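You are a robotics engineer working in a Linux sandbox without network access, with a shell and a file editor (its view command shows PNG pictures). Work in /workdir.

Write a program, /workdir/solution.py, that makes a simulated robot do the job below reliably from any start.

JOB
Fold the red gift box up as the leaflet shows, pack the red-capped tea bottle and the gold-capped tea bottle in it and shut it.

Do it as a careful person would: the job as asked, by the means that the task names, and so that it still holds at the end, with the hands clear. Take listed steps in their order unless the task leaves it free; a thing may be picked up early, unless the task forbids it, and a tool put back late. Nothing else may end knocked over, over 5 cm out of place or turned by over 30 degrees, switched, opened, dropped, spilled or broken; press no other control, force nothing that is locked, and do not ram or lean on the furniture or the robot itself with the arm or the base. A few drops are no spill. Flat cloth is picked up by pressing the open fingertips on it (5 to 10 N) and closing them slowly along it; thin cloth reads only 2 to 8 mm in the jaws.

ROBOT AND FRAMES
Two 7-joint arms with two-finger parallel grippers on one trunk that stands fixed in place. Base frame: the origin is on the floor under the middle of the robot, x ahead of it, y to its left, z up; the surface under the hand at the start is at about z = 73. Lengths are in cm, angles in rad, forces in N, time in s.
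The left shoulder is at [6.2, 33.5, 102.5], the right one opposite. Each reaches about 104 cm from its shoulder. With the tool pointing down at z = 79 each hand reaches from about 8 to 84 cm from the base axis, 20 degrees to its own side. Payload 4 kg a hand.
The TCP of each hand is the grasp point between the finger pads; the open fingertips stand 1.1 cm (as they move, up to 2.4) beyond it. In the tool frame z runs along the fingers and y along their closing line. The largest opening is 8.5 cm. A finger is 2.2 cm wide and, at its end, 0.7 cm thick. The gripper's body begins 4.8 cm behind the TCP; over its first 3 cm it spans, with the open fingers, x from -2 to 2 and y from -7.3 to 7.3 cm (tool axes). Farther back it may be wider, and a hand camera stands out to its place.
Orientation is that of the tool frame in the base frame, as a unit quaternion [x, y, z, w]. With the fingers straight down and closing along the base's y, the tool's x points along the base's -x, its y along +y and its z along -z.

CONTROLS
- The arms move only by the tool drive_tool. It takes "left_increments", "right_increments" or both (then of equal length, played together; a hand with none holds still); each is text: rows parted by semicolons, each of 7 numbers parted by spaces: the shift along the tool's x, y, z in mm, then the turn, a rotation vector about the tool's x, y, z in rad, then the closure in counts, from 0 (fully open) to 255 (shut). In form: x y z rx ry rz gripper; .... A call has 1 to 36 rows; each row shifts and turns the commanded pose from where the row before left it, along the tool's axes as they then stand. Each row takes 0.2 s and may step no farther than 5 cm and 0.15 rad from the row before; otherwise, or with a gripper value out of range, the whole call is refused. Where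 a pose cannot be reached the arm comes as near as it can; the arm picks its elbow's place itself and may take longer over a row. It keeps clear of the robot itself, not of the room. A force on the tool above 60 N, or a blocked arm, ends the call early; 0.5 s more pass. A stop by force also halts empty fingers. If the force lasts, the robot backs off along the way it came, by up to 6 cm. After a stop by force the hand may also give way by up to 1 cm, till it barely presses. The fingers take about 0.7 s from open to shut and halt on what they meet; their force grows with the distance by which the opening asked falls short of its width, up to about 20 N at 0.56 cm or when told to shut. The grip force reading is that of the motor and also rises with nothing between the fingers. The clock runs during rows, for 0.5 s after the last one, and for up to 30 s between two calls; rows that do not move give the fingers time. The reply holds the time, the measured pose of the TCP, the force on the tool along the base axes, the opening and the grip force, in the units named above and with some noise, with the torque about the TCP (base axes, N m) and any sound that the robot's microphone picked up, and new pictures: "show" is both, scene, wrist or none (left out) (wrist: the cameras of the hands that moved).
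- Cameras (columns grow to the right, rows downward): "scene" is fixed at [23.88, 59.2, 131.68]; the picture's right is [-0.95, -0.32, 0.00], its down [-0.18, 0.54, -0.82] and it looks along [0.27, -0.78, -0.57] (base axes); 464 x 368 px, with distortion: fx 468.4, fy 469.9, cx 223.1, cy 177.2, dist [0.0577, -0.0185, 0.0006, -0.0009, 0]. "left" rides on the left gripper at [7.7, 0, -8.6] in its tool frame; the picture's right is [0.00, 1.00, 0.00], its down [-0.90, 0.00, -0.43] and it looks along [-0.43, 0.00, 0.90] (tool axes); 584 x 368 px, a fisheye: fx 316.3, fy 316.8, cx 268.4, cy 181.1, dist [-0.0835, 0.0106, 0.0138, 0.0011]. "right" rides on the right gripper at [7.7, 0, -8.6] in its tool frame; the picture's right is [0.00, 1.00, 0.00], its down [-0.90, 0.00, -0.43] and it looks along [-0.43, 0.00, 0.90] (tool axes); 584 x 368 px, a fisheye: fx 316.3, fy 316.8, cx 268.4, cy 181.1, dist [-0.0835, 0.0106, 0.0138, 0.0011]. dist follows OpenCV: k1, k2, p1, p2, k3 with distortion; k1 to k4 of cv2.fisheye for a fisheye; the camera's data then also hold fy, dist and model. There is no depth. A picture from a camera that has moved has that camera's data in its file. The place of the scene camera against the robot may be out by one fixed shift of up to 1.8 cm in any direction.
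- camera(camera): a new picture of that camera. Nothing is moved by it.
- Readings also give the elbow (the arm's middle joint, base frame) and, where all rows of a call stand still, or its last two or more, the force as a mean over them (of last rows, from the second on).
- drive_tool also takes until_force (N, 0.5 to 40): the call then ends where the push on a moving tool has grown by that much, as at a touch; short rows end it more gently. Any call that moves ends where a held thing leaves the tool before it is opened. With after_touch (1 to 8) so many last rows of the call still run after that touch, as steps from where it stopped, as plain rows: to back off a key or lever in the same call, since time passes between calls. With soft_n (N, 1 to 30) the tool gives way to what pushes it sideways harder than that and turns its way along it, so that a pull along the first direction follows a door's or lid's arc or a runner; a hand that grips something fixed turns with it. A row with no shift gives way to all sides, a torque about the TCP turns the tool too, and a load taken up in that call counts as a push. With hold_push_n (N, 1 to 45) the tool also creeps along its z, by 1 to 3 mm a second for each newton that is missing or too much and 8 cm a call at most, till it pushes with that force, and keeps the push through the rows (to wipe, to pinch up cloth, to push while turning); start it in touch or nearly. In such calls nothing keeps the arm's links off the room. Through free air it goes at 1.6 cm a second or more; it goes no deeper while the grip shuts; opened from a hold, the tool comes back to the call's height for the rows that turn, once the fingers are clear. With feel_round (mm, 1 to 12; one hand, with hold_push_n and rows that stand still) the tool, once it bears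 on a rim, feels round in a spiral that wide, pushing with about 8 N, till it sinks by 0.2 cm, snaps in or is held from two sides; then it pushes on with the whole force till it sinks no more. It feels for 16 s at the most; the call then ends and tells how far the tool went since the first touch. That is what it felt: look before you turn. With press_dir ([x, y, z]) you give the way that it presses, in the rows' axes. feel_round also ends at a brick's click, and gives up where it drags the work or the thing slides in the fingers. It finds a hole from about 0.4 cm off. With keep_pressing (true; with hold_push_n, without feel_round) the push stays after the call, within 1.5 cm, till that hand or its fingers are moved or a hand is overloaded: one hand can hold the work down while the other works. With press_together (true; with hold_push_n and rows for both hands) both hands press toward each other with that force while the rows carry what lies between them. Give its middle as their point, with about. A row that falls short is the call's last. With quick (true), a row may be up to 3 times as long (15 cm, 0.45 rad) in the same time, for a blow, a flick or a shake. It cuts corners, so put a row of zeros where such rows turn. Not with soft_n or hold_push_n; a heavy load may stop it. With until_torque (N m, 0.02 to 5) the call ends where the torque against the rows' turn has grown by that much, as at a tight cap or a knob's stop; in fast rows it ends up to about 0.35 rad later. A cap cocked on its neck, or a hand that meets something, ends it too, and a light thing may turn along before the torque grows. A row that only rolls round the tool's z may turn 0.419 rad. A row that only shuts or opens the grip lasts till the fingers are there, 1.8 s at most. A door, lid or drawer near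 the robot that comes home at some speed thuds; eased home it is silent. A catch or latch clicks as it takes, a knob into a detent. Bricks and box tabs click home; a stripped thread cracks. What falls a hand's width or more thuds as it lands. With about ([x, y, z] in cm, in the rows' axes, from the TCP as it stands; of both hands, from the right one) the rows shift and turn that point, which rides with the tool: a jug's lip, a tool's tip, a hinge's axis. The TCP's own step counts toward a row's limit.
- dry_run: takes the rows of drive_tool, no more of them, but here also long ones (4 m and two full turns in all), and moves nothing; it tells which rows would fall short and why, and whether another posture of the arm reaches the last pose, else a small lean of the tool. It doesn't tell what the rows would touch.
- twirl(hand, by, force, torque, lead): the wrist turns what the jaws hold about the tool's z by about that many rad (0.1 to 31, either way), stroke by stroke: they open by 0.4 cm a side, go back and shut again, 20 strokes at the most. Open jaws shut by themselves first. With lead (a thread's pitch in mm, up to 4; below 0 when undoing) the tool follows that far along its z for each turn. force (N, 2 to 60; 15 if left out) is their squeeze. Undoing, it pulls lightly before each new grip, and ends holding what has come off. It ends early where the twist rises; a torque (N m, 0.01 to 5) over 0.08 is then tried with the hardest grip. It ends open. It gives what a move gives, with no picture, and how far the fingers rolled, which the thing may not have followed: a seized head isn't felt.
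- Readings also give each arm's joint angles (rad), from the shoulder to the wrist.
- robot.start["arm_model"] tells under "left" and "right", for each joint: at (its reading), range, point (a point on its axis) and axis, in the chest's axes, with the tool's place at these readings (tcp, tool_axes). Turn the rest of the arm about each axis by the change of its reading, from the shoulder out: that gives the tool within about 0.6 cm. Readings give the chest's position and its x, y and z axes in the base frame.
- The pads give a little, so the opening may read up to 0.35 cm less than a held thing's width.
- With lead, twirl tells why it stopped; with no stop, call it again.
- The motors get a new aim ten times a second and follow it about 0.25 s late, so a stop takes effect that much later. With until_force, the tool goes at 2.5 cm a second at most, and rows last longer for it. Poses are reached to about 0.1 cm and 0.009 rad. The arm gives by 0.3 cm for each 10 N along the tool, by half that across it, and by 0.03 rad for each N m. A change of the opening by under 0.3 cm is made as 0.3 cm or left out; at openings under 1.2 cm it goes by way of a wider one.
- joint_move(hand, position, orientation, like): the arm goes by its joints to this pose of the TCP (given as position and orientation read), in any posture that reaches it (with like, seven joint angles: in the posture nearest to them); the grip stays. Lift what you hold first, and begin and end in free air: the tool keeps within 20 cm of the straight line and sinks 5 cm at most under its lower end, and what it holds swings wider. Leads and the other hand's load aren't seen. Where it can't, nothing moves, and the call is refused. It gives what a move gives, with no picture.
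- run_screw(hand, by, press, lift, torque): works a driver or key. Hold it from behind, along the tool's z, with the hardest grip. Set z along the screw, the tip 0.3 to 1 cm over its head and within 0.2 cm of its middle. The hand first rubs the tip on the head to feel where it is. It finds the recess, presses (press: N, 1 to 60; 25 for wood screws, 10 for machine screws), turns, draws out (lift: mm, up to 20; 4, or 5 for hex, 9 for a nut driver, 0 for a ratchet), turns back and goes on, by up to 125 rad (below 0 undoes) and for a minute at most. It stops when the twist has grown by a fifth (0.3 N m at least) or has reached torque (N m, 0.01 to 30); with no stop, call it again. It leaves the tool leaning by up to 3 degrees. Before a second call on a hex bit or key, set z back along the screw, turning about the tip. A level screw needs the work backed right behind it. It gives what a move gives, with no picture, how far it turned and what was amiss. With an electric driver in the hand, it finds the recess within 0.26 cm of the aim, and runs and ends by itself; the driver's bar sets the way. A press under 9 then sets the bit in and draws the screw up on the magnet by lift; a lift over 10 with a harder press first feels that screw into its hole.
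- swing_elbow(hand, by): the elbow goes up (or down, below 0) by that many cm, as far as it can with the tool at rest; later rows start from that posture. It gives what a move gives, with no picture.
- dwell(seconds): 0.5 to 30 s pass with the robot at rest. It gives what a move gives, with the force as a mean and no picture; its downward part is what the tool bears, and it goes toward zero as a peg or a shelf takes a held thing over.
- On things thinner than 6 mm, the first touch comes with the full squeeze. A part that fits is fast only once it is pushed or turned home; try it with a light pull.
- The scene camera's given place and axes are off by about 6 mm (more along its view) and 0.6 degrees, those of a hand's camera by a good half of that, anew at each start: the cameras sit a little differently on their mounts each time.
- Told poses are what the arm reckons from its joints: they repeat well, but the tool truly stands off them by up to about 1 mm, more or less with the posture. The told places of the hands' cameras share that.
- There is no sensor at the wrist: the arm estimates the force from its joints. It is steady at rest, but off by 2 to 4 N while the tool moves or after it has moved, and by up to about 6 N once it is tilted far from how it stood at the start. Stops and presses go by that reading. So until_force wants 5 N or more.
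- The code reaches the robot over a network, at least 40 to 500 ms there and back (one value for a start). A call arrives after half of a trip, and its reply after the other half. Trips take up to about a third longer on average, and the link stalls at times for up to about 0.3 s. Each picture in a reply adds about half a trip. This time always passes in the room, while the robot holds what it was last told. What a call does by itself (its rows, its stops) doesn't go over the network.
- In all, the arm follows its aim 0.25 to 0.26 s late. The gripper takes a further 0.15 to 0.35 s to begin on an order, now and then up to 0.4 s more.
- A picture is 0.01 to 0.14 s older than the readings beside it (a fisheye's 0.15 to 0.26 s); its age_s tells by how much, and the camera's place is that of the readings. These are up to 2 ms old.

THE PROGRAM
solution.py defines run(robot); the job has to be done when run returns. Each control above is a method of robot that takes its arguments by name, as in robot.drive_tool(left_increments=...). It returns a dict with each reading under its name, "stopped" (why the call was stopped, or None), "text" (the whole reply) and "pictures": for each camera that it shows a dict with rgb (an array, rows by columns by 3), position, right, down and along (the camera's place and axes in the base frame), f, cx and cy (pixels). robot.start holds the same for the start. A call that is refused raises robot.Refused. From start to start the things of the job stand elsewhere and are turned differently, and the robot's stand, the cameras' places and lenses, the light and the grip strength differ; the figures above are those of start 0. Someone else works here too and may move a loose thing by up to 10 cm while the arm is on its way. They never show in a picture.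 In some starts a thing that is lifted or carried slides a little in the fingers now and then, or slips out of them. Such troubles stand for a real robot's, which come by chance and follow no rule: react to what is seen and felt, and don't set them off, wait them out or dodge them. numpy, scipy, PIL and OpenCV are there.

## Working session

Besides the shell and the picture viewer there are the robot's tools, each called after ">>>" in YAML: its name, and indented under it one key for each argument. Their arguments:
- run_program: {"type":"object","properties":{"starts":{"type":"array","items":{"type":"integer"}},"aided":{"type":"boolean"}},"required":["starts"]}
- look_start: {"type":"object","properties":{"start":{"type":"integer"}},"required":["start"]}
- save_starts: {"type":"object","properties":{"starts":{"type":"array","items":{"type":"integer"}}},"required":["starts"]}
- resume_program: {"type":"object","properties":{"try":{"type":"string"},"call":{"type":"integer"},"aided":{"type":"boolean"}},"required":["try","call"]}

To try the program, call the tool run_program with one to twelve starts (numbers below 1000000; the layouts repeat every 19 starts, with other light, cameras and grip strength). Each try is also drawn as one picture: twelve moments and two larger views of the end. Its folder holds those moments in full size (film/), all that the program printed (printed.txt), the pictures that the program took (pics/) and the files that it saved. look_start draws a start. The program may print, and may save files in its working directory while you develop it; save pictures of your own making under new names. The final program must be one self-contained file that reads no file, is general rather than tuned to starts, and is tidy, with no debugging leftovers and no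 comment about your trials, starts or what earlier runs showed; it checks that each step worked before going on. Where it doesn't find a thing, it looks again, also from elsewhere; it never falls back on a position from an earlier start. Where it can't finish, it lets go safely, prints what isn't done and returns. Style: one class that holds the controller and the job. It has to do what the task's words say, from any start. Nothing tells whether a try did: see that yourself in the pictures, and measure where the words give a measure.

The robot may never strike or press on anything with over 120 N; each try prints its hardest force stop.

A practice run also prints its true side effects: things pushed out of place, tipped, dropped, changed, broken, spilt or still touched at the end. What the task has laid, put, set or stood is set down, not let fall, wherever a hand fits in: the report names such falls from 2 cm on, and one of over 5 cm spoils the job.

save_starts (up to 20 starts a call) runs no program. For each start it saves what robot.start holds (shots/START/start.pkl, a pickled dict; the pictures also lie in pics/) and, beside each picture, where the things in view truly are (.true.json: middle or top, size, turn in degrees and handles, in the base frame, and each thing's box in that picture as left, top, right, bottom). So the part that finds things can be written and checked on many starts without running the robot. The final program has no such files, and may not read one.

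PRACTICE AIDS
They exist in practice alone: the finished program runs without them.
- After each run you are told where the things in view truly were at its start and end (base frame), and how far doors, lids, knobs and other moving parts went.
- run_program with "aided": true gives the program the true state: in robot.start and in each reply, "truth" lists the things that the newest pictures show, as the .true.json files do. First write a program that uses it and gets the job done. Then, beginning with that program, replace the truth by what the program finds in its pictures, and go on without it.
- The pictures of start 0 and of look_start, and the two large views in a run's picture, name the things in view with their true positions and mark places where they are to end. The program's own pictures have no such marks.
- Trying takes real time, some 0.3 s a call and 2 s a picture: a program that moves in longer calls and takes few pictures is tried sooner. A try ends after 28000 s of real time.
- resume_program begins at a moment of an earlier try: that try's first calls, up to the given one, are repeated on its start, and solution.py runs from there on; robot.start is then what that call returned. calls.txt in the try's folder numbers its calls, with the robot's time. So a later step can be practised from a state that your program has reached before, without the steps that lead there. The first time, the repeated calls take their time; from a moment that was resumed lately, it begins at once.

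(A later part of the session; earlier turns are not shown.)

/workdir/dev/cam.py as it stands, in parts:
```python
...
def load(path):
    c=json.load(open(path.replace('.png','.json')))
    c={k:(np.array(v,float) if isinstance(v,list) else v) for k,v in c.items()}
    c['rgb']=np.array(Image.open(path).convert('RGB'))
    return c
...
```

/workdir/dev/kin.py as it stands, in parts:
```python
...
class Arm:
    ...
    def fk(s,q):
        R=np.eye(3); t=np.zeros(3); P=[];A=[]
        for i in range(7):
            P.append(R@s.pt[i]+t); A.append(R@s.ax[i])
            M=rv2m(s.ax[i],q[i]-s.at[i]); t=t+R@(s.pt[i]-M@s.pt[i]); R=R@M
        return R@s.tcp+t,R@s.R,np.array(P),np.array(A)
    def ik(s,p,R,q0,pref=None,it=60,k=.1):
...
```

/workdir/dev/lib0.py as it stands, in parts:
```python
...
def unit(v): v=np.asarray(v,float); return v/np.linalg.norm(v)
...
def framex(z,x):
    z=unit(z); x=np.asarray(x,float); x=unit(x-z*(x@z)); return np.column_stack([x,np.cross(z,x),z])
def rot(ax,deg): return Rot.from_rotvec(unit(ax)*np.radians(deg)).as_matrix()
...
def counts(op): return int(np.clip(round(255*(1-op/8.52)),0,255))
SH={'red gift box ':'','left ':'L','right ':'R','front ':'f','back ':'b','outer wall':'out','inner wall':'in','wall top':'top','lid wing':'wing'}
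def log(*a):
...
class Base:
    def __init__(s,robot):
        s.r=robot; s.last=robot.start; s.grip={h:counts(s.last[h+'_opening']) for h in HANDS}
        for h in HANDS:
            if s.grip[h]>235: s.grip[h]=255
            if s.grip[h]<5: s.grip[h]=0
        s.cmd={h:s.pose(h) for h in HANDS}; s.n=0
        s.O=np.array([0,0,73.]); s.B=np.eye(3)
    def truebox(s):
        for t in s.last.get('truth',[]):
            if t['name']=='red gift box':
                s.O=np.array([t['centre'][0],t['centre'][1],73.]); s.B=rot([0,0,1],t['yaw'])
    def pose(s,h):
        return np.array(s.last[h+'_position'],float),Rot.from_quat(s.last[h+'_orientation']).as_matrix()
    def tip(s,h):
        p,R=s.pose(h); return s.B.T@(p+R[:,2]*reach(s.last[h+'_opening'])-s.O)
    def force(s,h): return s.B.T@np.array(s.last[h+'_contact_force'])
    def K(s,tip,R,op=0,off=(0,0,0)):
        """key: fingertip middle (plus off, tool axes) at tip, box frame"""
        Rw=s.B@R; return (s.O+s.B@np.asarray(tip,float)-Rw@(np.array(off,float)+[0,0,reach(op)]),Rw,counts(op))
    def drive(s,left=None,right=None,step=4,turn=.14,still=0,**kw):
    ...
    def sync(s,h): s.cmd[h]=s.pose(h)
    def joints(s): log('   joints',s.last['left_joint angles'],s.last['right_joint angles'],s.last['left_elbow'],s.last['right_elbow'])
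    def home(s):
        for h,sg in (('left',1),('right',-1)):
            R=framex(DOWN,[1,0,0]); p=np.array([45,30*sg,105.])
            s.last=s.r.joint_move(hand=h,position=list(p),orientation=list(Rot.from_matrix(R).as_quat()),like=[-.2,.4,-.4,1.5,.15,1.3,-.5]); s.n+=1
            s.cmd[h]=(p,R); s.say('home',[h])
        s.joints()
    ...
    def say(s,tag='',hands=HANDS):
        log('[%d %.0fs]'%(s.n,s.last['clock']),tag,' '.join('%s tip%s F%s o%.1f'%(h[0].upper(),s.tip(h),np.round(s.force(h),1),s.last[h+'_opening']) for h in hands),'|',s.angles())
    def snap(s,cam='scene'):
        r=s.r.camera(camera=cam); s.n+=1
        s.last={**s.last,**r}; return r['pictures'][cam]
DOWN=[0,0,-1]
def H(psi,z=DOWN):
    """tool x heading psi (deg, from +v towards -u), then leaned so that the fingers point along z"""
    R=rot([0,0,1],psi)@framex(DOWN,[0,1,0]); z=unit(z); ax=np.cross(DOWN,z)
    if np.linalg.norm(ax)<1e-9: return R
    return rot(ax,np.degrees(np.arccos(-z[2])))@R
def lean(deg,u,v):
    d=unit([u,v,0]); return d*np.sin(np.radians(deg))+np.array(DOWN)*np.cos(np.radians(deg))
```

```bash
cd /workdir; cat > dev/sim.py <<'E'
"""My own rough model of the cell, for planning clearances offline."""
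import numpy as np, mujoco, pickle, json, cv2, sys, os
from scipy.spatial import ConvexHull
from scipy.spatial.transform import Rotation as Rot
sys.path.insert(0,'/workdir/dev')
from kin import Arm
from PIL import Image
HANDS=('left','right')
PAR=dict(mu_f=.6,mu_t=.5,mu_b=.4,k=.15,yld=25,fl=0.002,dens=.06,hull=True,bm=.3,lim=None)
T=.28
def s_(v): return ' '.join('%.5f'%x for x in np.ravel(v))
class Model:
    def __init__(s,par): s.assets=[]; s.n=0; s.par=par
    def mesh(s,V,attr=''):
        s.n+=1; s.assets.append('<mesh name="m%d" vertex="%s"/>'%(s.n,s_(np.array(V)/100)))
        return '<geom type="mesh" mesh="m%d" %s/>'%(s.n,attr)
    def box(s,lo,hi,attr=''):
        lo,hi=np.array(lo,float),np.array(hi,float)
        return '<geom type="box" pos="%s" size="%s" %s/>'%(s_((lo+hi)/200),s_(abs(hi-lo)/200),attr)
    def hand(s,h,i):
        A='class="hand%d"'%i
        def disc(y,z,r,x): return [(a*x,y+r*np.cos(t),z+r*np.sin(t)) for a in(-1,1) for t in np.arange(8)*np.pi/4+np.pi/8]
        ring=lambda r,z:[(r*np.cos(t),r*np.sin(t),z) for t in np.arange(10)*np.pi/5]
        x='<body name="%s" gravcomp="1"><freejoint name="%s"/><inertial pos="0 0 0" mass="2" diaginertia=".02 .02 .02"/><site name="%s_tcp"/>'%(h,h,h)
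        x+=s.mesh(ring(3.75,-10.2)+ring(3.75,-14)+[(a*1.6,b*2.3,-4.9) for a in(-1,1) for b in(-1,1)]+[(a*1.6,b*4.2,-8.2) for a in(-1,1) for b in(-1,1)],A+' name="%s_palm"'%h)
        x+=s.mesh(ring(3.9,-14)+ring(4.2,-33),A+' name="%s_wrist" rgba=".8 .8 .8 1"'%h)
        x+=s.box([-5.6,-1.7,-12.4],[-3,1.7,-8.4],A+' name="%s_plug"'%h)
        x+=s.mesh([(a,b*1.3,c) for a,c in((6.3,-9.1),(8.6,-8.0),(9.9,-10.8),(7.7,-11.9),(3.7,-12.8),(3.7,-11.6)) for b in(-1,1)],A+' name="%s_cam"'%h)
        x+=s.mesh([(a,b*4.5,c) for a,c in((3,-15),(8.5,-16),(8.5,-19),(3,-22)) for b in(-1,1)],A+' name="%s_vis" rgba=".8 .8 .8 1"'%h)
        for sd,q in(('a','1 0 0 0'),('b','0 0 0 1')):
            n=h+sd; J='axis="1 0 0" damping=".05" armature=".002"'
            x+='<body quat="%s" gravcomp="1"><joint name="%s" pos="0 .0132 -.0775" %s/><inertial pos="0 .03 -.05" mass=".03" diaginertia="1e-5 1e-5 1e-5"/>'%(q,n,J)
            x+=s.mesh(disc(1.32,-7.75,.6,1.9)+disc(5.02,-3.35,.55,1.7),A+' name="%s_link"'%n)
            x+='<body gravcomp="1"><joint name="%sf" pos="0 .0502 -.0335" %s/><inertial pos="0 .05 -.02" mass=".03" diaginertia="1e-5 1e-5 1e-5"/>'%(n,J)
            x+=s.box([-1.1,4.26,-2.65],[1.1,4.98,1.1],A+' name="%s_pad" rgba=".45 .45 .45 1"'%n)
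            back=[(a*.7,b,c) for a in(-1,1) for b in(4.9,5.55) for c in(.55,-3)]
            kn=disc(5.02,-3.35,.55,1.3)+disc(6.82,-4,.5,1.3)
            if s.par['hull']: x+=s.mesh(back+kn,A+' name="%s_back"'%n)
            else: x+=s.mesh(back,A+' name="%s_back"'%n)+s.mesh(kn,A+' name="%s_kn"'%n)
            x+='</body></body>'
            x+='<body quat="%s" gravcomp="1"><joint name="%sd" pos="0 .0306 -.0835" %s/><inertial pos="0 .05 -.07" mass=".03" diaginertia="1e-5 1e-5 1e-5"/>'%(q,n,J)
            x+=s.mesh(disc(6.21,-8.76,.55,1.6)+disc(6.82,-4,.5,1.6),A+' name="%s_coup"'%n)+s.mesh(disc(3.06,-8.35,.7,.6)+disc(6.21,-8.5,.7,.6),A+' name="%s_drv"'%n)+'</body>'
        return x+'</body><body name="%s_m" mocap="true"><site name="%s_aim"/></body>'%(h,h)
    def blank(s):
        def slab(P,name):
            P=np.array(P,float)
            if P.shape==(2,2): return s.box([*P[0],-T/2],[*P[1],T/2],'class="card" name="%s"'%name)
            return s.mesh([(a,b,c) for a,b in P for c in(-T/2,T/2)],'class="card" name="%s"'%name)
        s.joints=[]
        def flap(name,piv,ax,P,inner=''):
            s.joints.append(name)
            return '<body name="%s"><joint name="%s" pos="%s 0" axis="%s" class="crease"/>%s%s</body>'%(name,name,s_(np.array(piv)/100),s_(ax),slab(P,name),inner)
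        x='<body name="box"><freejoint name="box"/>'+slab([[-9.6,-6.7],[9.6,6.7]],'base')
        fe='';be='';wi=''
        for g,n in((-1,'left'),(1,'right')):
            m=lambda P:[(g*a,b) for a,b in P]; ax=[0,-g,0]
            ear=[(9.3,7.05),(15.2,7.1),(15.5,7.4),(15.5,11.6),(13.3,13.0),(9.3,13.2)]
            be+=flap(n+' back ear',[g*9.3,10],ax,m(ear)); fe+=flap(n+' front ear',[g*9.3,-10],ax,m([(a,-b) for a,b in ear]))
            wi+=flap(n+' lid wing',[g*8.5,20],ax,m([(8.5,13.7),(10,14.1),(12.4,16.4),(14.1,19.2),(14.1,23.8),(8.5,25.9)]))
            inn=flap(n+' inner wall',[g*17.02,0],ax,m([(17.02,-6.4),(23.5,-6.1),(23.5,6.1),(17.02,6.4)]))
            x+=flap(n+' outer wall',[g*9.62,0],ax,m([(9.62,-6.75),(16.33,6.75)]),flap(n+' wall top',[g*16.33,0],ax,m([(16.33,-6.4),(17.02,6.4)]),inn))
        x+=flap('front wall',[0,-6.7],[-1,0,0],[[-9.3,-13.3],[9.3,-6.7]],fe)
        tuck=flap('tuck flap',[0,26.45],[1,0,0],[(-7.95,26.45),(7.95,26.45),(7.95,31.2),(7.5,32.1),(6.6,32.5),(-6.6,32.5),(-7.5,32.1),(-7.95,31.2)])
        x+=flap('back wall',[0,6.7],[1,0,0],[[-9.3,6.7],[9.3,13.4]],be+flap('lid',[0,13.4],[1,0,0],[[-8.5,13.4],[8.5,26.45]],wi+tuck))
        return x+'</body>'
    def bottle(s,n,col):
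        x='<body name="%s"><freejoint name="%s"/><inertial pos="0 0 -.012" mass="%g" diaginertia="5e-4 5e-4 1.2e-4"/>'%(n,n,s.par['bm'])
        x+='<geom class="bot" name="%s_body" type="cylinder" size=".0285 .054" pos="0 0 -.019" rgba=".8 .8 .3 1"/>'%n
        x+=s.mesh([(r*np.cos(t),r*np.sin(t),z) for r,z in((2.8,3.5),(1.8,5.5)) for t in np.arange(12)*np.pi/6],'class="bot" name="%s_sh" rgba=".8 .8 .3 1"'%n)
        return x+'<geom class="bot" name="%s_cap" type="cylinder" size=".0197 .011" pos="0 0 .066" rgba="%s"/></body>'%(n,col)
    def xml(s,edge):
        p=s.par
        body=s.hand('left',0)+s.hand('right',1)+s.blank()+s.bottle('red','.9 .1 .1 1')+s.bottle('gold','.9 .7 .1 1')
        body+=s.box([edge,-60,69],[edge+68,110,73],'name="table" rgba=".7 .55 .35 1" contype="16" conaffinity="15" friction="%g" priority="1" solref=".004 1" solimp=".95 .99 .001"'%p['mu_t'])
        act='';eq=''
        for h in HANDS:
            for k in range(6):
                g=[0]*6; g[k]=1; kp=[3500,3500,2800,33,33,33][k]
                act+='<position site="%s_tcp" refsite="%s_aim" gear="%s" kp="%g" kv="%g"/>'%(h,h,s_(g),kp,kp*.07)
            act+='<position name="%s_g" joint="%sa" kp="20" kv="1" forcerange="-2.2 2.2"/>'%(h,h)
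            E='solref=".004 1" solimp=".98 .999 .001"'
            eq+='<joint joint1="%sb" joint2="%sa" %s/>'%(h,h,E)
            for sd in 'ab': eq+='<joint joint1="%sf" joint2="%s" polycoef="0 -1 0 0 0" %s/><joint joint1="%sd" joint2="%s" %s/>'%(h+sd,h+sd,E,h+sd,h+sd,E)
        return '''<mujoco><compiler angle="radian"/><option timestep=".002" integrator="implicitfast" cone="elliptic" impratio="10"><flag multiccd="enable"/></option>
<default><default class="card"><geom density="%g" friction="%g" rgba=".8 .2 .2 1" contype="4" conaffinity="15" solref=".004 1" solimp=".95 .99 .001"/></default>
<default class="bot"><geom friction=".6" contype="8" conaffinity="15" condim="4" solref=".004 1" solimp=".95 .99 .001"/></default>
<default class="crease"><joint stiffness="%g" damping=".002" armature="2e-5" frictionloss="%g" range="-.6 2.8"/></default>
<default class="hand0"><geom friction="%g .01" condim="4" priority="2" contype="1" conaffinity="14" rgba=".2 .2 .25 1" solref=".004 1" solimp=".95 .99 .001"/></default>
<default class="hand1"><geom friction="%g .01" condim="4" priority="2" contype="2" conaffinity="13" rgba=".2 .25 .2 1" solref=".004 1" solimp=".95 .99 .001"/></default></default>
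<asset>%s</asset><worldbody>%s</worldbody><equality>%s</equality><actuator>%s</actuator></mujoco>'''%(p['dens']/T*1000,p['mu_b'],p['k'],p['fl'],p['mu_f'],p['mu_f'],''.join(s.assets),body,eq,act)
def ang_of(op): return np.arctan2(3.7,4.4)-np.arcsin((op/2-.56)/5.749)
def op_of(a): return 2*(5.749*np.sin(np.arctan2(3.7,4.4)-a)+.56)
EDGE=[20,26,29,27.5,29,29,25,30.5,25.5,31,33.5,35,25,36,27,35,24.5,29,29.5]
class Refused(Exception): pass
class Sim:
    Refused=Refused
    def __init__(s,start=2,box=None,bottles=None,**par):
        s.par={**PAR,**par}; st=pickle.load(open('/workdir/shots/%d/start.pkl'%start,'rb')); th={}
        for c in ['scene','left','right']:
            for t in json.load(open('/workdir/shots/%d/pics/000_%s.true.json'%(start,c)))['things']: th[t['name']]=t
        M=Model(s.par); s.m=m=mujoco.MjModel.from_xml_string(M.xml(EDGE[start])); s.d=d=mujoco.MjData(m); s.J=M.joints
        s.qa=np.array([m.joint(n).qposadr[0] for n in s.J]); s.edge=EDGE[start]
        b=th['red gift box']; box=box or (*b['centre'][:2],b['yaw'])
        s.put('box',[box[0],box[1],73+T/2],Rot.from_euler('z',box[2],degrees=True).as_matrix())
        for i,n in enumerate(('red','gold')): s.put(n,[*(bottles[i] if bottles else th[n+'-capped tea bottle']['centre'][:2]),80.3],np.eye(3))
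        s.arm={h:Arm(st,h) for h in HANDS}; s.q={h:np.array(st[h+'_joint angles']) for h in HANDS}
        s.cmd={}; s.g={h:0 for h in HANDS}; s.notes=[]; s.st=st; s.latched={}; s.films=[]; s.every=None; s.touch={}; s.views=None
        for h in HANDS:
            s.cmd[h]=(np.array(st[h+'_position']),Rot.from_quat(st[h+'_orientation']).as_matrix()); s.put(h,*s.cmd[h]); s.aim(h,*s.cmd[h])
        s.setup(); s.advance(.2); s.start={**st,**s.reply(None)}
    def setup(s):
        if os.path.exists('/workdir/dev/crease.py'):
            import crease; s.crease=crease.Crease(s)
        else: s.crease=None
    def put(s,n,p,R):
        a=s.m.joint(n).qposadr[0]; s.d.qpos[a:a+3]=np.array(p)/100; s.d.qpos[a+3:a+7]=Rot.from_matrix(R).as_quat(scalar_first=True)
    def aim(s,h,p,R):
        i=s.m.body(h+'_m').mocapid[0]; s.d.mocap_pos[i]=np.array(p)/100; mujoco.mju_mat2Quat(s.d.mocap_quat[i],np.ascontiguousarray(R).ravel())
    def pose(s,n): b=s.d.body(n); return b.xpos*100,b.xmat.reshape(3,3).copy()
    def force(s,h):
        i=HANDS.index(h)*7; a=s.m.joint(h).dofadr[0]; return -s.d.qfrc_actuator[a:a+3].copy()
    def tick(s):
        m,d=s.m,s.d
        for h in HANDS:
            i=HANDS.index(h)*7+6; want=ang_of(8.55*(1-s.g[h]/255)-(.5 if s.g[h]==255 else 0))
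            d.ctrl[i]+=np.clip(want-d.ctrl[i],-.024,.024)
        if s.crease: s.crease.tick()
        else:
            q=d.qpos[s.qa]; y=np.radians(s.par['yld']); m.qpos_spring[s.qa]=np.clip(m.qpos_spring[s.qa],q-y,q+y)
        mujoco.mj_step(m,d,10)
    def advance(s,t):
        for _ in range(int(round(t/.02))): s.tick()
    def contacts(s):
        f=np.zeros(6); out={}
        for i in range(s.d.ncon):
            c=s.d.contact[i]; a,b=s.m.geom(c.geom1).name,s.m.geom(c.geom2).name
            ha=a.startswith(HANDS) and '_' in a; hb=b.startswith(HANDS) and '_' in b
            if ha or hb:
                mujoco.mj_contactForce(s.m,s.d,i,f); k=(a,b) if ha else (b,a)
                out[k]=out.get(k,0)+f[0]
        return out
    def ikrow(s,h,p,R):
        A=s.arm[h]; pref=s.q[h].copy(); pref[2]*=.9
        q,e=A.ik(p,R,s.q[h],pref=None,it=30)
        s.q[h]=q; P=A.fk(q)[2]
        if e>.3: s.notes.append('%s hand OUT OF REACH %.1f q=%s'%(h,e,np.round(q,2)))
        if np.linalg.norm(P[5]-P[1])<25.5: s.notes.append('%s wrist near shoulder'%h)
        if min(P[3][2],P[5][2])<84: s.notes.append('%s arm low: elbow z %.0f wrist z %.0f'%(h,P[3][2],P[5][2]))
    def drive_tool(s,left_increments=None,right_increments=None,show=None,until_force=None,**kw):
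        rows={h:[np.array(r.split(),float) for r in t.split(';')] for h,t in zip(HANDS,(left_increments,right_increments)) if t}
        stop=None; f0={h:s.force(h) for h in HANDS}
        for i in range(len(next(iter(rows.values())))):
            old=dict(s.cmd); n=10
            if until_force: n=max(10,int(max(np.linalg.norm(r[i][:3]) for r in rows.values())/25/.02))
            for h,r in rows.items():
                if np.linalg.norm(r[i][:3])>50.01 or np.linalg.norm(r[i][3:6])>(.42 if np.abs(r[i][3:5]).max()<1e-6 else .1501): raise Refused('row too long')
                s.g[h]=r[i][6]
            for j in range(1,n+1):
                for h,r in rows.items():
                    p,R=old[h]; s.cmd[h]=(p+R@r[i][:3]/10*j/n,R@Rot.from_rotvec(r[i][3:6]*j/n).as_matrix()); s.aim(h,*s.cmd[h])
                s.tick()
                if j%2==0:
                    con=s.contacts()
                    for k,v in con.items(): s.touch[k]=max(s.touch.get(k,0),v)
                    for h in rows:
                        F=sum(v for k,v in con.items() if k[0].startswith(h)) 
                        net=np.linalg.norm(s.net(h))
                        if net>60: stop='the force on the tool passed its limit'
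                        if until_force and np.linalg.norm(s.net(h)-f0[h])>until_force: stop='the force on the tool changed by as much as was asked'
                    if stop: break
            for h in rows: s.ikrow(h,*s.cmd[h])
            s.rowcount=getattr(s,'rowcount',0)+1
            if s.every and s.rowcount%s.every==0: s.snap()
            if stop:
                for h in rows: s.cmd[h]=s.pose(h); s.aim(h,*s.cmd[h])
                break
        s.advance(.6); return s.reply(stop)
    def net(s,h):
        a=s.m.joint(h).dofadr[0]; return s.d.qfrc_constraint[a:a+3].copy()
    def joint_move(s,hand,position,orientation,like=None):
        p,R=np.array(position),Rot.from_quat(orientation).as_matrix(); A=s.arm[hand]
        s.q[hand],e=A.ik(p,R,like if like is not None else s.q[hand],it=200); s.cmd[hand]=(p,R); s.put(hand,p,R); s.aim(hand,p,R); s.advance(.2); return s.reply(None)
    def dwell(s,seconds): s.advance(seconds); return s.reply(None)
    def camera(s,camera): return {**s.reply(None),'pictures':{camera:None}}
    def reply(s,stop):
        r={'stopped':stop,'clock':s.d.time,'pictures':{}}
        for h in HANDS:
            p,R=s.pose(h); r[h+'_position']=list(p); r[h+'_orientation']=list(Rot.from_matrix(R).as_quat()); r[h+'_contact_force']=list(s.net(h))
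            r[h+'_opening']=max(0,op_of(s.d.joint(h+'a').qpos[0])); r[h+'_joint angles']=[round(float(x),2) for x in s.q[h]]; r[h+'_elbow']=[round(float(x)) for x in s.arm[h].fk(s.q[h])[2][3]]
        p,R=s.pose('box'); tr=[{'name':'red gift box','centre':[round(float(x),2) for x in p],'yaw':round(float(np.degrees(np.arctan2(R[1,0],R[0,0]))),1),'tilt':round(np.degrees(np.arccos(min(1,R[2,2]))))}]
        tr+=[{'name':'red gift box '+n,'now':float(np.degrees(s.d.qpos[a]))} for n,a in zip(s.J,s.qa)]
        for n in('red','gold'):
            p,R=s.pose(n); tr+=[{'name':n+'-capped tea bottle','centre':list(p)},{'name':n+' bottle cap','centre':list(p+R[:,2]*6.9)}]
        r['truth']=tr; lines=list(dict.fromkeys(n[:22] for n in s.notes)); lines=[[m for m in s.notes if m.startswith(l)][-1] for l in lines]
        t=['%s>%s %.0f'%(a.replace('left','L').replace('right','R'),b,v) for (a,b),v in s.touch.items() if v>.05 and (not a.endswith(('pad','back')) or s.par.get('all'))]
        r['text']='\n'.join(['clock']+lines+(['touch: '+', '.join(t)] if t else [])+([stop] if stop else [])); s.notes=[]; s.touch={}
        return r
    # ---------------------------------------------------------------- drawing
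    def faces(s):
        if not hasattr(s,'hulls'):
            s.hulls=[]
            for g in range(s.m.ngeom):
                t=s.m.geom_type[g]; z=s.m.geom_size[g]
                if t==6: V=np.array([(a,b,c) for a in(-1,1) for b in(-1,1) for c in(-1,1)])*z
                elif t==5: V=np.array([(z[0]*np.cos(a),z[0]*np.sin(a),c*z[1]) for a in np.arange(14)*np.pi/7 for c in(-1,1)])
                else: i=s.m.geom_dataid[g]; V=s.m.mesh_vert[s.m.mesh_vertadr[i]:s.m.mesh_vertadr[i]+s.m.mesh_vertnum[i]]
                V=np.array(V,float)*100; Hh=ConvexHull(V); F={}
                for e,tri in zip(Hh.equations,Hh.simplices): F.setdefault(tuple(np.round(e[:3],2)+0.),set()).update(tri)
                fl=[]
                for n,idx in F.items():
                    P=V[list(idx)]; c=P.mean(0); a=P[0]-c; b=np.cross(n,a); fl.append((np.array(n),P[np.argsort(np.arctan2((P-c)@b,(P-c)@a))]))
                s.hulls.append(fl)
        for g,fl in enumerate(s.hulls):
            R=s.d.geom_xmat[g].reshape(3,3); p=s.d.geom_xpos[g]*100
            for n,P in fl: yield g,R@n,P@R.T+p
    def draw(s,az,el,centre=(0,2,8),w=44,size=(440,380)):
        """orthographic view in the box's frame; az 0 looks from the front"""
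        if not hasattr(s,'ref') or s.par.get('follow',True):
            p,R=s.pose('box'); y=np.arctan2(R[1,0],R[0,0]); s.ref=(np.array([p[0],p[1],73]),Rot.from_euler('z',y).as_matrix())
        O,B=s.ref; a,e=np.radians([az,el]); fw=B@np.array([-np.sin(a)*np.cos(e),np.cos(a)*np.cos(e),-np.sin(e)]); rt=B@np.array([np.cos(a),np.sin(a),0]); dn=np.cross(fw,rt)
        C=np.array([rt,dn,fw]); c=O+B@centre; k=size[0]/w; img=np.full((size[1],size[0],3),235,np.uint8); Z=np.full(img.shape[:2],1e9,np.float32); ID=np.zeros(img.shape[:2],np.int32); n_=0
        for g,n,P in s.faces():
            nc=C@n
            if nc[2]>-1e-3: continue
            Q=(P-c)@C.T; uv=Q[:,:2]*k+np.array(size)/2; lo=np.maximum(np.floor(uv.min(0)).astype(int),0); hi=np.minimum(np.ceil(uv.max(0)).astype(int)+1,size)
            if (hi<=lo).any(): continue
            mk=np.zeros((hi[1]-lo[1],hi[0]-lo[0]),np.uint8); cv2.fillConvexPoly(mk,np.round((uv-lo)*16).astype(np.int32),1,shift=4)
            z=Q[0,2]-(nc[0]*(np.arange(lo[0],hi[0])[None]-uv[0,0])+nc[1]*(np.arange(lo[1],hi[1])[:,None]-uv[0,1]))/k/nc[2]; z=np.clip(z,Q[:,2].min(),Q[:,2].max())
            sl=(slice(lo[1],hi[1]),slice(lo[0],hi[0])); w_=(mk>0)&(z<Z[sl]); Z[sl][w_]=z[w_]; ID[sl][w_]=g+1
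            img[sl][w_]=np.clip(s.m.geom_rgba[g,:3]*255*(.7+.6*max(0,nc@[-.35,-.5,-.79]))+15,0,255)
        ed=(ID!=np.roll(ID,1,0))|(ID!=np.roll(ID,1,1)); img[ed]=img[ed]//2
        return img
    def snap(s,tag='',views=None):
        ims=[s.draw(*v) for v in (views or s.views or [(30,30)])]
        cv2.putText(ims[0],'%s %.0fs'%(tag,s.d.time),(4,14),0,.5,(0,0,255),1); s.films+=ims
    def save(s,path='/workdir/pics/s.png',cols=4):
        f=s.films+[np.zeros_like(s.films[0])]*(-len(s.films)%cols)
        Image.fromarray(np.vstack([np.hstack(f[i:i+cols]) for i in range(0,len(f),cols)])).save(path)
    def state(s): return (s.d.qpos.copy(),s.d.qvel.copy(),s.d.ctrl.copy(),s.m.qpos_spring.copy(),dict(s.cmd),dict(s.g),dict(s.q),s.crease.state() if s.crease else None)
    def restore(s,x):
        s.d.qpos[:],s.d.qvel[:],s.d.ctrl[:],s.m.qpos_spring[:]=x[:4]; s.cmd,s.g,s.q=dict(x[4]),dict(x[5]),dict(x[6])
        if s.crease: s.crease.restore(x[7])
        for h in HANDS: s.aim(h,*s.cmd[h])
        s.advance(.04); s.start={**s.st,**s.reply(None)}
E
cat > dev/t1.py <<'E'
import sys,time; sys.path.insert(0,'/workdir/dev')
import lib0; from lib0 import *; lib0.log=print
from sim import Sim
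t=time.time()
robot=Sim(13,box=(44.7,-1,-125),all=True)
b=Base(robot); b.truebox(); b.home()
R=H(0,lean(20,-1,0))
b.drive(right=[b.K([0,0,20],R),b.K([0,0,3],R)],still=3)
b.drive(right=b.K([0,0,.0],R),still=2,step=.5); b.say('press')
e=b.B.T@unit([-.05,-1,0]); out=b.B.T@[1,0,0]
Rl=framex(lean(58,e[0],e[1]),-out)
P=np.array([7,-12,-1.5])
b.drive(left=[b.K(P-e*10+[0,0,20]+out*8,H(120)),b.K(P-e*10+[0,0,10]+out*6,Rl),b.K(P-e*7+[0,0,4],Rl),b.K(P-e*5,Rl)],still=2,step=2); b.say('near'); robot.snap('',[(30,30),(-50,10),(90,5),(0,89)])
b.drive(left=[b.K(P,Rl)],still=2,step=.5); b.say('under'); b.joints(); robot.snap('',[(30,30),(-50,10),(90,5),(0,89)])
arc=lambda a:b.K(np.array([7,-6.7,.15])+rot([1,0,0],-a)@[0,-5.3,-1.5],Rl)
for a in [10,25,45,25,75,90,55,110,70,130,80]:
    b.drive(left=arc(a),still=3,step=1); b.say('arc%d'%a,['left'])
    if a in (45,90,110,130): robot.snap()
robot.save(); print(time.time()-t)
E
python3 dev/t1.py
```

```text
[1 0s] home L tip[-25.57 -17.54  30.91] F[0. 0. 0.] o8.5 | box[44.7, -1.0, 73.14] -125.0 t0
[2 1s] home R tip[23.58 16.88 30.91] F[0. 0. 0.] o8.5 | box[44.7, -1.0, 73.14] -125.0 t0
   joints [-0.3, 0.24, -0.48, 1.6, 0.11, 1.33, -0.19] [-0.31, 0.24, -0.48, 1.6, 0.11, 1.33, -0.19] [15, 37, 143] [15, -36, 143]
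   ! touch: Ra_pad>base 10
[4 7s] press L tip[-25.57 -17.54  30.91] F[0. 0. 0.] o8.6 R tip[ 0.04 -0.01  0.37] F[ 0.9 -0.  10.4] o0.0 | box[44.7, -1.0, 73.14] -125.0 t0
   ! touch: Ra_pad>base 10
[5 14s] near L tip[  2.77 -14.67  -1.5 ] F[0. 0. 0.] o0.0 R tip[ 0.02 -0.01  0.36] F[ 0.2 -0.  10.3] o0.0 | box[44.7, -1.0, 73.14] -125.0 t0
   ! touch: Ra_pad>base 14, Lb_back>front wall 8
[6 17s] under L tip[  6.96 -12.2   -1.48] F[-0.8 -6.3  0.1] o0.0 R tip[0.07 0.12 0.37] F[ 1.7  4.1 10.5] o0.0 | box[45.33, -1.71, 73.14] -118.4 t0 fwall=4
   joints [-0.25, 1.31, -0.51, 2.34, -2.09, 0.6, -0.83] [0.47, 0.75, -0.19, 2.04, 0.24, 0.04, -1.45] [45, 44, 113] [32, -20, 133]
   ! touch: Lb_back>front wall 5, Ra_pad>base 10
[7 19s] arc10 L tip[  7.   -12.21  -0.42] F[ 0.  -0.7 -0.4] o0.0 | box[45.33, -1.7, 73.14] -118.4 t0 fwall=10
   ! touch: Lb_back>front wall 1, Ra_pad>base 10, Lb_pad>front wall 1
[8 21s] arc25 L tip[  7.   -12.16   1.01] F[ 0.  -0.6 -0.6] o0.0 | box[45.33, -1.7, 73.14] -118.4 t0 fwall=17
   ! touch: Lb_pad>front wall 1, Ra_pad>base 10
[9 22s] arc45 L tip[  7.   -11.54   2.81] F[-0.  -0.7 -0.8] o0.0 | box[45.33, -1.7, 73.14] -118.4 t0 fwall=33
   ! touch: Lb_pad>front wall 1, Ra_pad>base 10
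[10 24s] arc25 L tip[  7.01 -12.16   1.02] F[ 0.2 -0.6 -0.3] o0.0 | box[45.33, -1.7, 73.14] -118.4 t0 fwall=17
   ! touch: Lb_pad>front wall 3, Ra_pad>base 10, Lb_back>front wall 5
[11 26s] arc75 L tip[ 7.   -9.55  4.86] F[ 0.  -0.8 -0.8] o0.0 | box[45.34, -1.7, 73.14] -118.4 t0 fwall=58
   ! touch: Lb_pad>front wall 1, Ra_pad>base 10
[12 28s] arc90 L tip[ 7.   -8.24  5.44] F[-0.1 -1.  -0.4] o0.0 | box[45.34, -1.7, 73.14] -118.4 t0 fwall=71
   ! touch: Lb_pad>front wall 1, Ra_pad>base 10
[13 30s] arc55 L tip[  7.   -10.98   3.63] F[0. 0. 0.] o0.0 | box[45.34, -1.7, 73.14] -118.4 t0 fwall=45
   ! touch: Ra_pad>base 10, Lb_pad>front wall 2, Lb_back>front wall 3
[14 32s] arc110 L tip[ 7.   -6.34  5.63] F[ 0.  -1.1 -0.3] o0.0 | box[45.34, -1.71, 73.14] -118.3 t0 fwall=89
   ! touch: Lb_pad>front wall 2, Ra_pad>base 10
[15 34s] arc70 L tip[ 7.   -9.93  4.62] F[0. 0. 0.] o0.0 | box[45.34, -1.71, 73.14] -118.3 t0 fwall=64
   ! touch: Ra_pad>base 15, Lb_pad>front wall 2, R_plug>leftb_coup 14
[16 36s] arc130 L tip[ 7.01 -4.83  5.25] F[  1.4 -13.7   1.1] o0.0 | box[45.47, -1.78, 73.14] -118.1 t0 fwall=103
   ! touch: Lb_pad>front wall 1, R_plug>leftb_coup 10, Ra_pad>base 11
[17 39s] arc80 L tip[ 7.   -9.11  5.11] F[0. 0. 0.] o0.0 | box[45.46, -1.77, 73.14] -118.1 t0 fwall=77
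6.401813983917236
```

View /workdir/pics/s.png

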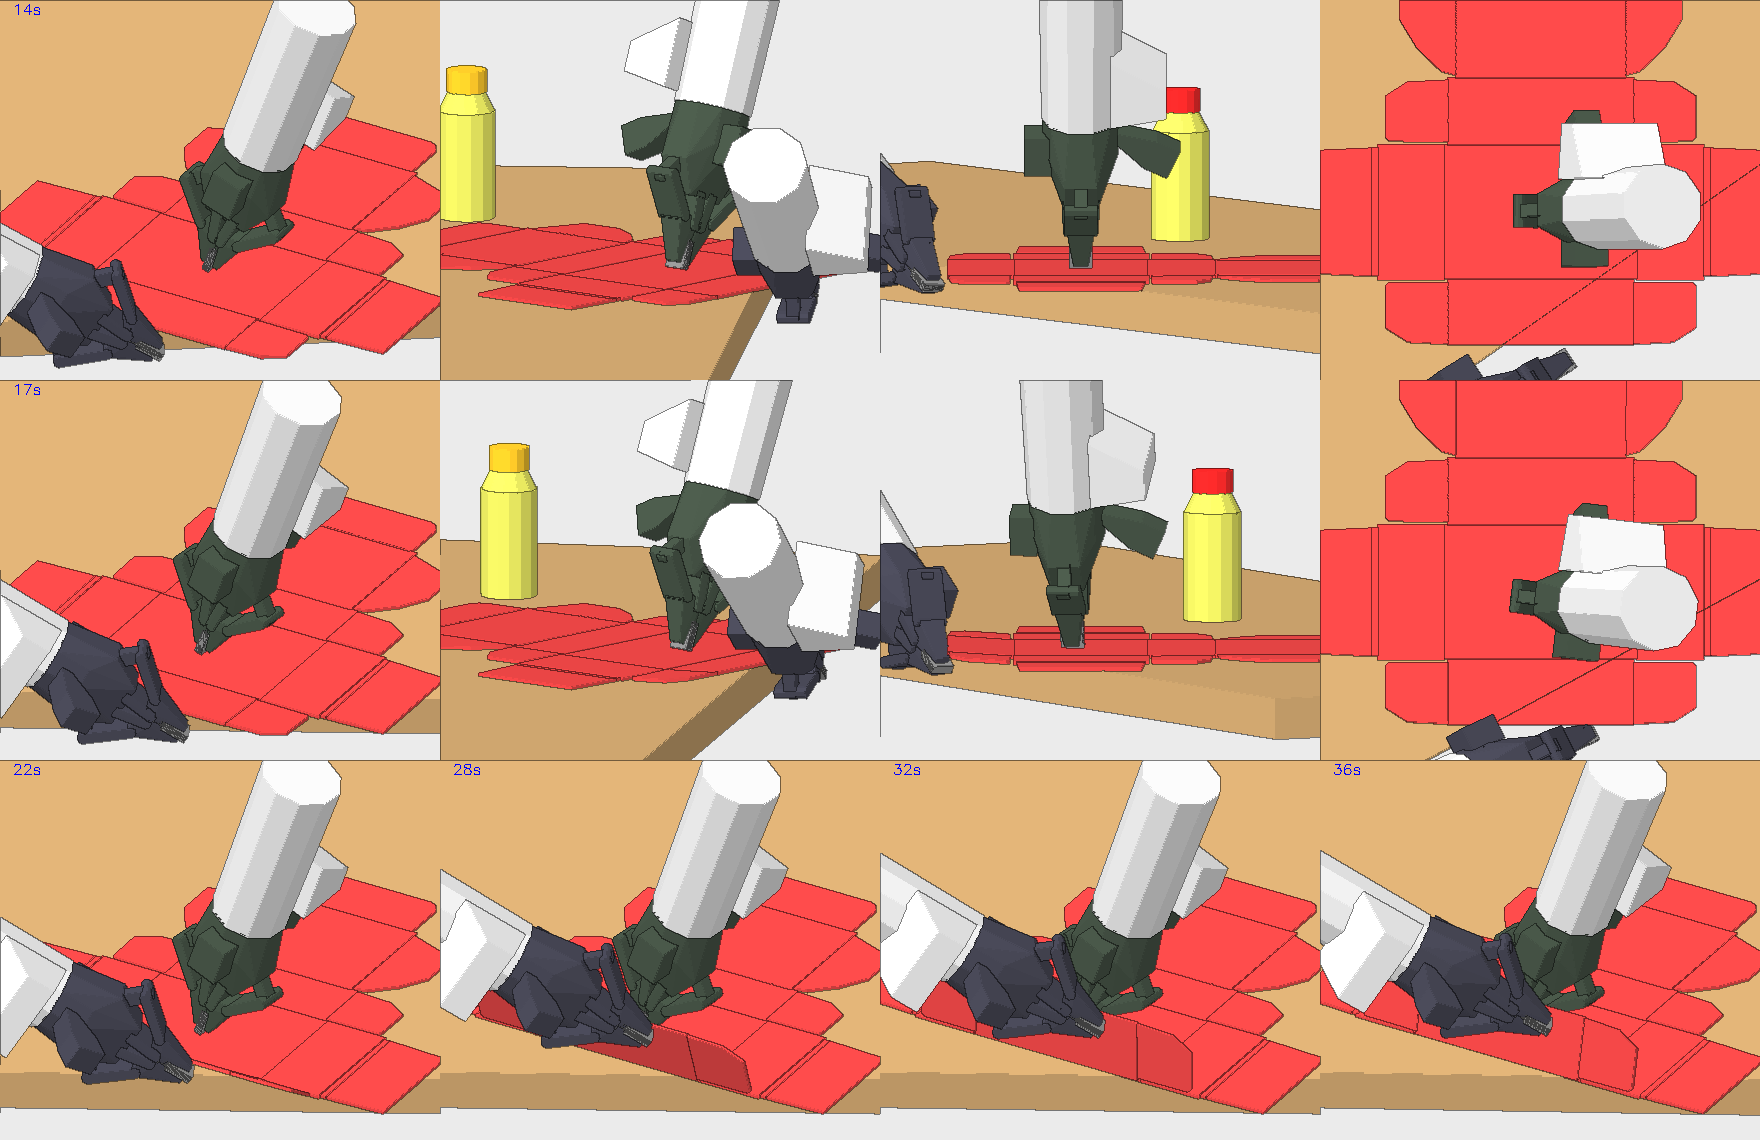

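```bash
cd /workdir; ls; ls dev runs; cat dev/lib0.py; cat dev/last.sh
```

```text
dev
pics
runs
shots
solution.py
start0
dev:
cam.py
kin.py
last.sh
lib0.py
mont.py
sim.py
t1.py

runs:
002_start0
003_start2
004_start2
005_start2
006_start2
007_start2
008_start2
009_start2
010_start2
011_start13
012_start13
013_start6
import numpy as np, cv2, time
from scipy.spatial.transform import Rotation as Rot
np.set_printoptions(precision=2,suppress=True,linewidth=200)
HANDS=('left','right')
def unit(v): v=np.asarray(v,float); return v/np.linalg.norm(v)
def frame(z,y):
    z=unit(z); y=np.asarray(y,float); y=unit(y-z*(y@z)); return np.column_stack([np.cross(y,z),y,z])
def framex(z,x):
    z=unit(z); x=np.asarray(x,float); x=unit(x-z*(x@z)); return np.column_stack([x,np.cross(z,x),z])
def rot(ax,deg): return Rot.from_rotvec(unit(ax)*np.radians(deg)).as_matrix()
def reach(op): return 1.1-4.4+np.sqrt(5.75**2-(op/2-0.56)**2)
def counts(op): return int(np.clip(round(255*(1-op/8.52)),0,255))
SH={'red gift box ':'','left ':'L','right ':'R','front ':'f','back ':'b','outer wall':'out','inner wall':'in','wall top':'top','lid wing':'wing'}
def log(*a):
    with open('log.txt','a') as f: print(*a,file=f)
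class Base:
    def __init__(s,robot):
        s.r=robot; s.last=robot.start; s.grip={h:counts(s.last[h+'_opening']) for h in HANDS}
        for h in HANDS:
            if s.grip[h]>235: s.grip[h]=255
            if s.grip[h]<5: s.grip[h]=0
        s.cmd={h:s.pose(h) for h in HANDS}; s.n=0
        s.O=np.array([0,0,73.]); s.B=np.eye(3)
    def truebox(s):
        for t in s.last.get('truth',[]):
            if t['name']=='red gift box':
                s.O=np.array([t['centre'][0],t['centre'][1],73.]); s.B=rot([0,0,1],t['yaw'])
    def pose(s,h):
        return np.array(s.last[h+'_position'],float),Rot.from_quat(s.last[h+'_orientation']).as_matrix()
    def tip(s,h):
        p,R=s.pose(h); return s.B.T@(p+R[:,2]*reach(s.last[h+'_opening'])-s.O)
    def force(s,h): return s.B.T@np.array(s.last[h+'_contact_force'])
    def K(s,tip,R,op=0,off=(0,0,0)):
        """key: fingertip middle (plus off, tool axes) at tip, box frame"""
        Rw=s.B@R; return (s.O+s.B@np.asarray(tip,float)-Rw@(np.array(off,float)+[0,0,reach(op)]),Rw,counts(op))
    def drive(s,left=None,right=None,step=4,turn=.14,still=0,**kw):
        keys={h:k for h,k in zip(HANDS,(left,right)) if k is not None}
        keys={h:(k if isinstance(k,list) else [k]) for h,k in keys.items()}
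        m=max(len(k) for k in keys.values()); cur={h:s.cmd[h] for h in keys}; dense={h:[] for h in keys}
        for i in range(m):
            tg={h:k[min(i,len(k)-1)] for h,k in keys.items()}; n=1; rv={}
            for h in keys:
                rv[h]=Rot.from_matrix(cur[h][1].T@tg[h][1]).as_rotvec()
                n=max(n,int(np.ceil(np.linalg.norm(tg[h][0]-cur[h][0])/step-1e-6)),int(np.ceil(np.linalg.norm(rv[h])/turn-1e-6)))
            for h in keys:
                for j in range(1,n+1):
                    dense[h].append((cur[h][0]+(tg[h][0]-cur[h][0])*j/n,cur[h][1]@Rot.from_rotvec(rv[h]*j/n).as_matrix(),tg[h][2]))
                cur[h]=tg[h][:2]
        for h in keys: dense[h]+=[dense[h][-1]]*still
        N=len(dense[h])
        for i in range(0,N,36):
            args={}
            for h in keys:
                p,R=s.origin(h); rows=[]
                for q,Q,g in dense[h][i:i+36]:
                    rows.append(' '.join('%.4f'%v for v in list(R.T@(q-p)*10)+list(Rot.from_matrix(R.T@Q).as_rotvec()))+' %d'%g); p,R=q,Q
                args[h+'_increments']='; '.join(rows); s.cmd[h]=(p,R); s.grip[h]=g
            k=dict(kw)
            if i+36<N: k.pop('show',None)
            s.last=s.r.drive_tool(**args,**k); s.n+=1
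            for l in s.last['text'].split('\n'):
                if not l.startswith(('left_','right_','clock','chest','left joints allow','right joints allow','stops so far')): log('   !',l[:250])
            if s.last['stopped'] or any(a in kw for a in ('hold_push_n','soft_n')):
                for h in keys: s.cmd[h]=s.pose(h)
            if 'out of reach' in s.last['text']: s.say('ABORT'); s.joints(); raise SystemError('reach')
            if s.last['stopped']: break
        return s.last
    def origin(s,h): return s.cmd[h]
    def sync(s,h): s.cmd[h]=s.pose(h)
    def joints(s): log('   joints',s.last['left_joint angles'],s.last['right_joint angles'],s.last['left_elbow'],s.last['right_elbow'])
    def home(s):
        for h,sg in (('left',1),('right',-1)):
            R=framex(DOWN,[1,0,0]); p=np.array([45,30*sg,105.])
            s.last=s.r.joint_move(hand=h,position=list(p),orientation=list(Rot.from_matrix(R).as_quat()),like=[-.2,.4,-.4,1.5,.15,1.3,-.5]); s.n+=1
            s.cmd[h]=(p,R); s.say('home',[h])
        s.joints()
    def angles(s):
        out=[]
        for t in s.last.get('truth',[]):
            n=t['name']
            if 'now' in t and 'gift' in n:
                for a,b in SH.items(): n=n.replace(a,b)
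                if abs(t['now'])>0.4: out.append('%s=%.0f'%(n,t['now']))
            elif n=='red gift box': out.append('box%s %s t%s'%(t['centre'],t['yaw'],t['tilt']))
        return ' '.join(sorted(out))
    def say(s,tag='',hands=HANDS):
        log('[%d %.0fs]'%(s.n,s.last['clock']),tag,' '.join('%s tip%s F%s o%.1f'%(h[0].upper(),s.tip(h),np.round(s.force(h),1),s.last[h+'_opening']) for h in hands),'|',s.angles())
    def snap(s,cam='scene'):
        r=s.r.camera(camera=cam); s.n+=1
        s.last={**s.last,**r}; return r['pictures'][cam]
DOWN=[0,0,-1]

def H(psi,z=DOWN):
    """tool x heading psi (deg, from +v towards -u), then leaned so that the fingers point along z"""
    R=rot([0,0,1],psi)@framex(DOWN,[0,1,0]); z=unit(z); ax=np.cross(DOWN,z)
    if np.linalg.norm(ax)<1e-9: return R
    return rot(ax,np.degrees(np.arccos(-z[2])))@R
def lean(deg,u,v):
    d=unit([u,v,0]); return d*np.sin(np.radians(deg))+np.array(DOWN)*np.cos(np.radians(deg))
#!/bin/bash
d=$(ls -d /workdir/runs/* | tail -${1:-1}); for x in $d; do echo "== $x"; cat $x/log.txt | cut -c1-${2:-260}; done; date
```

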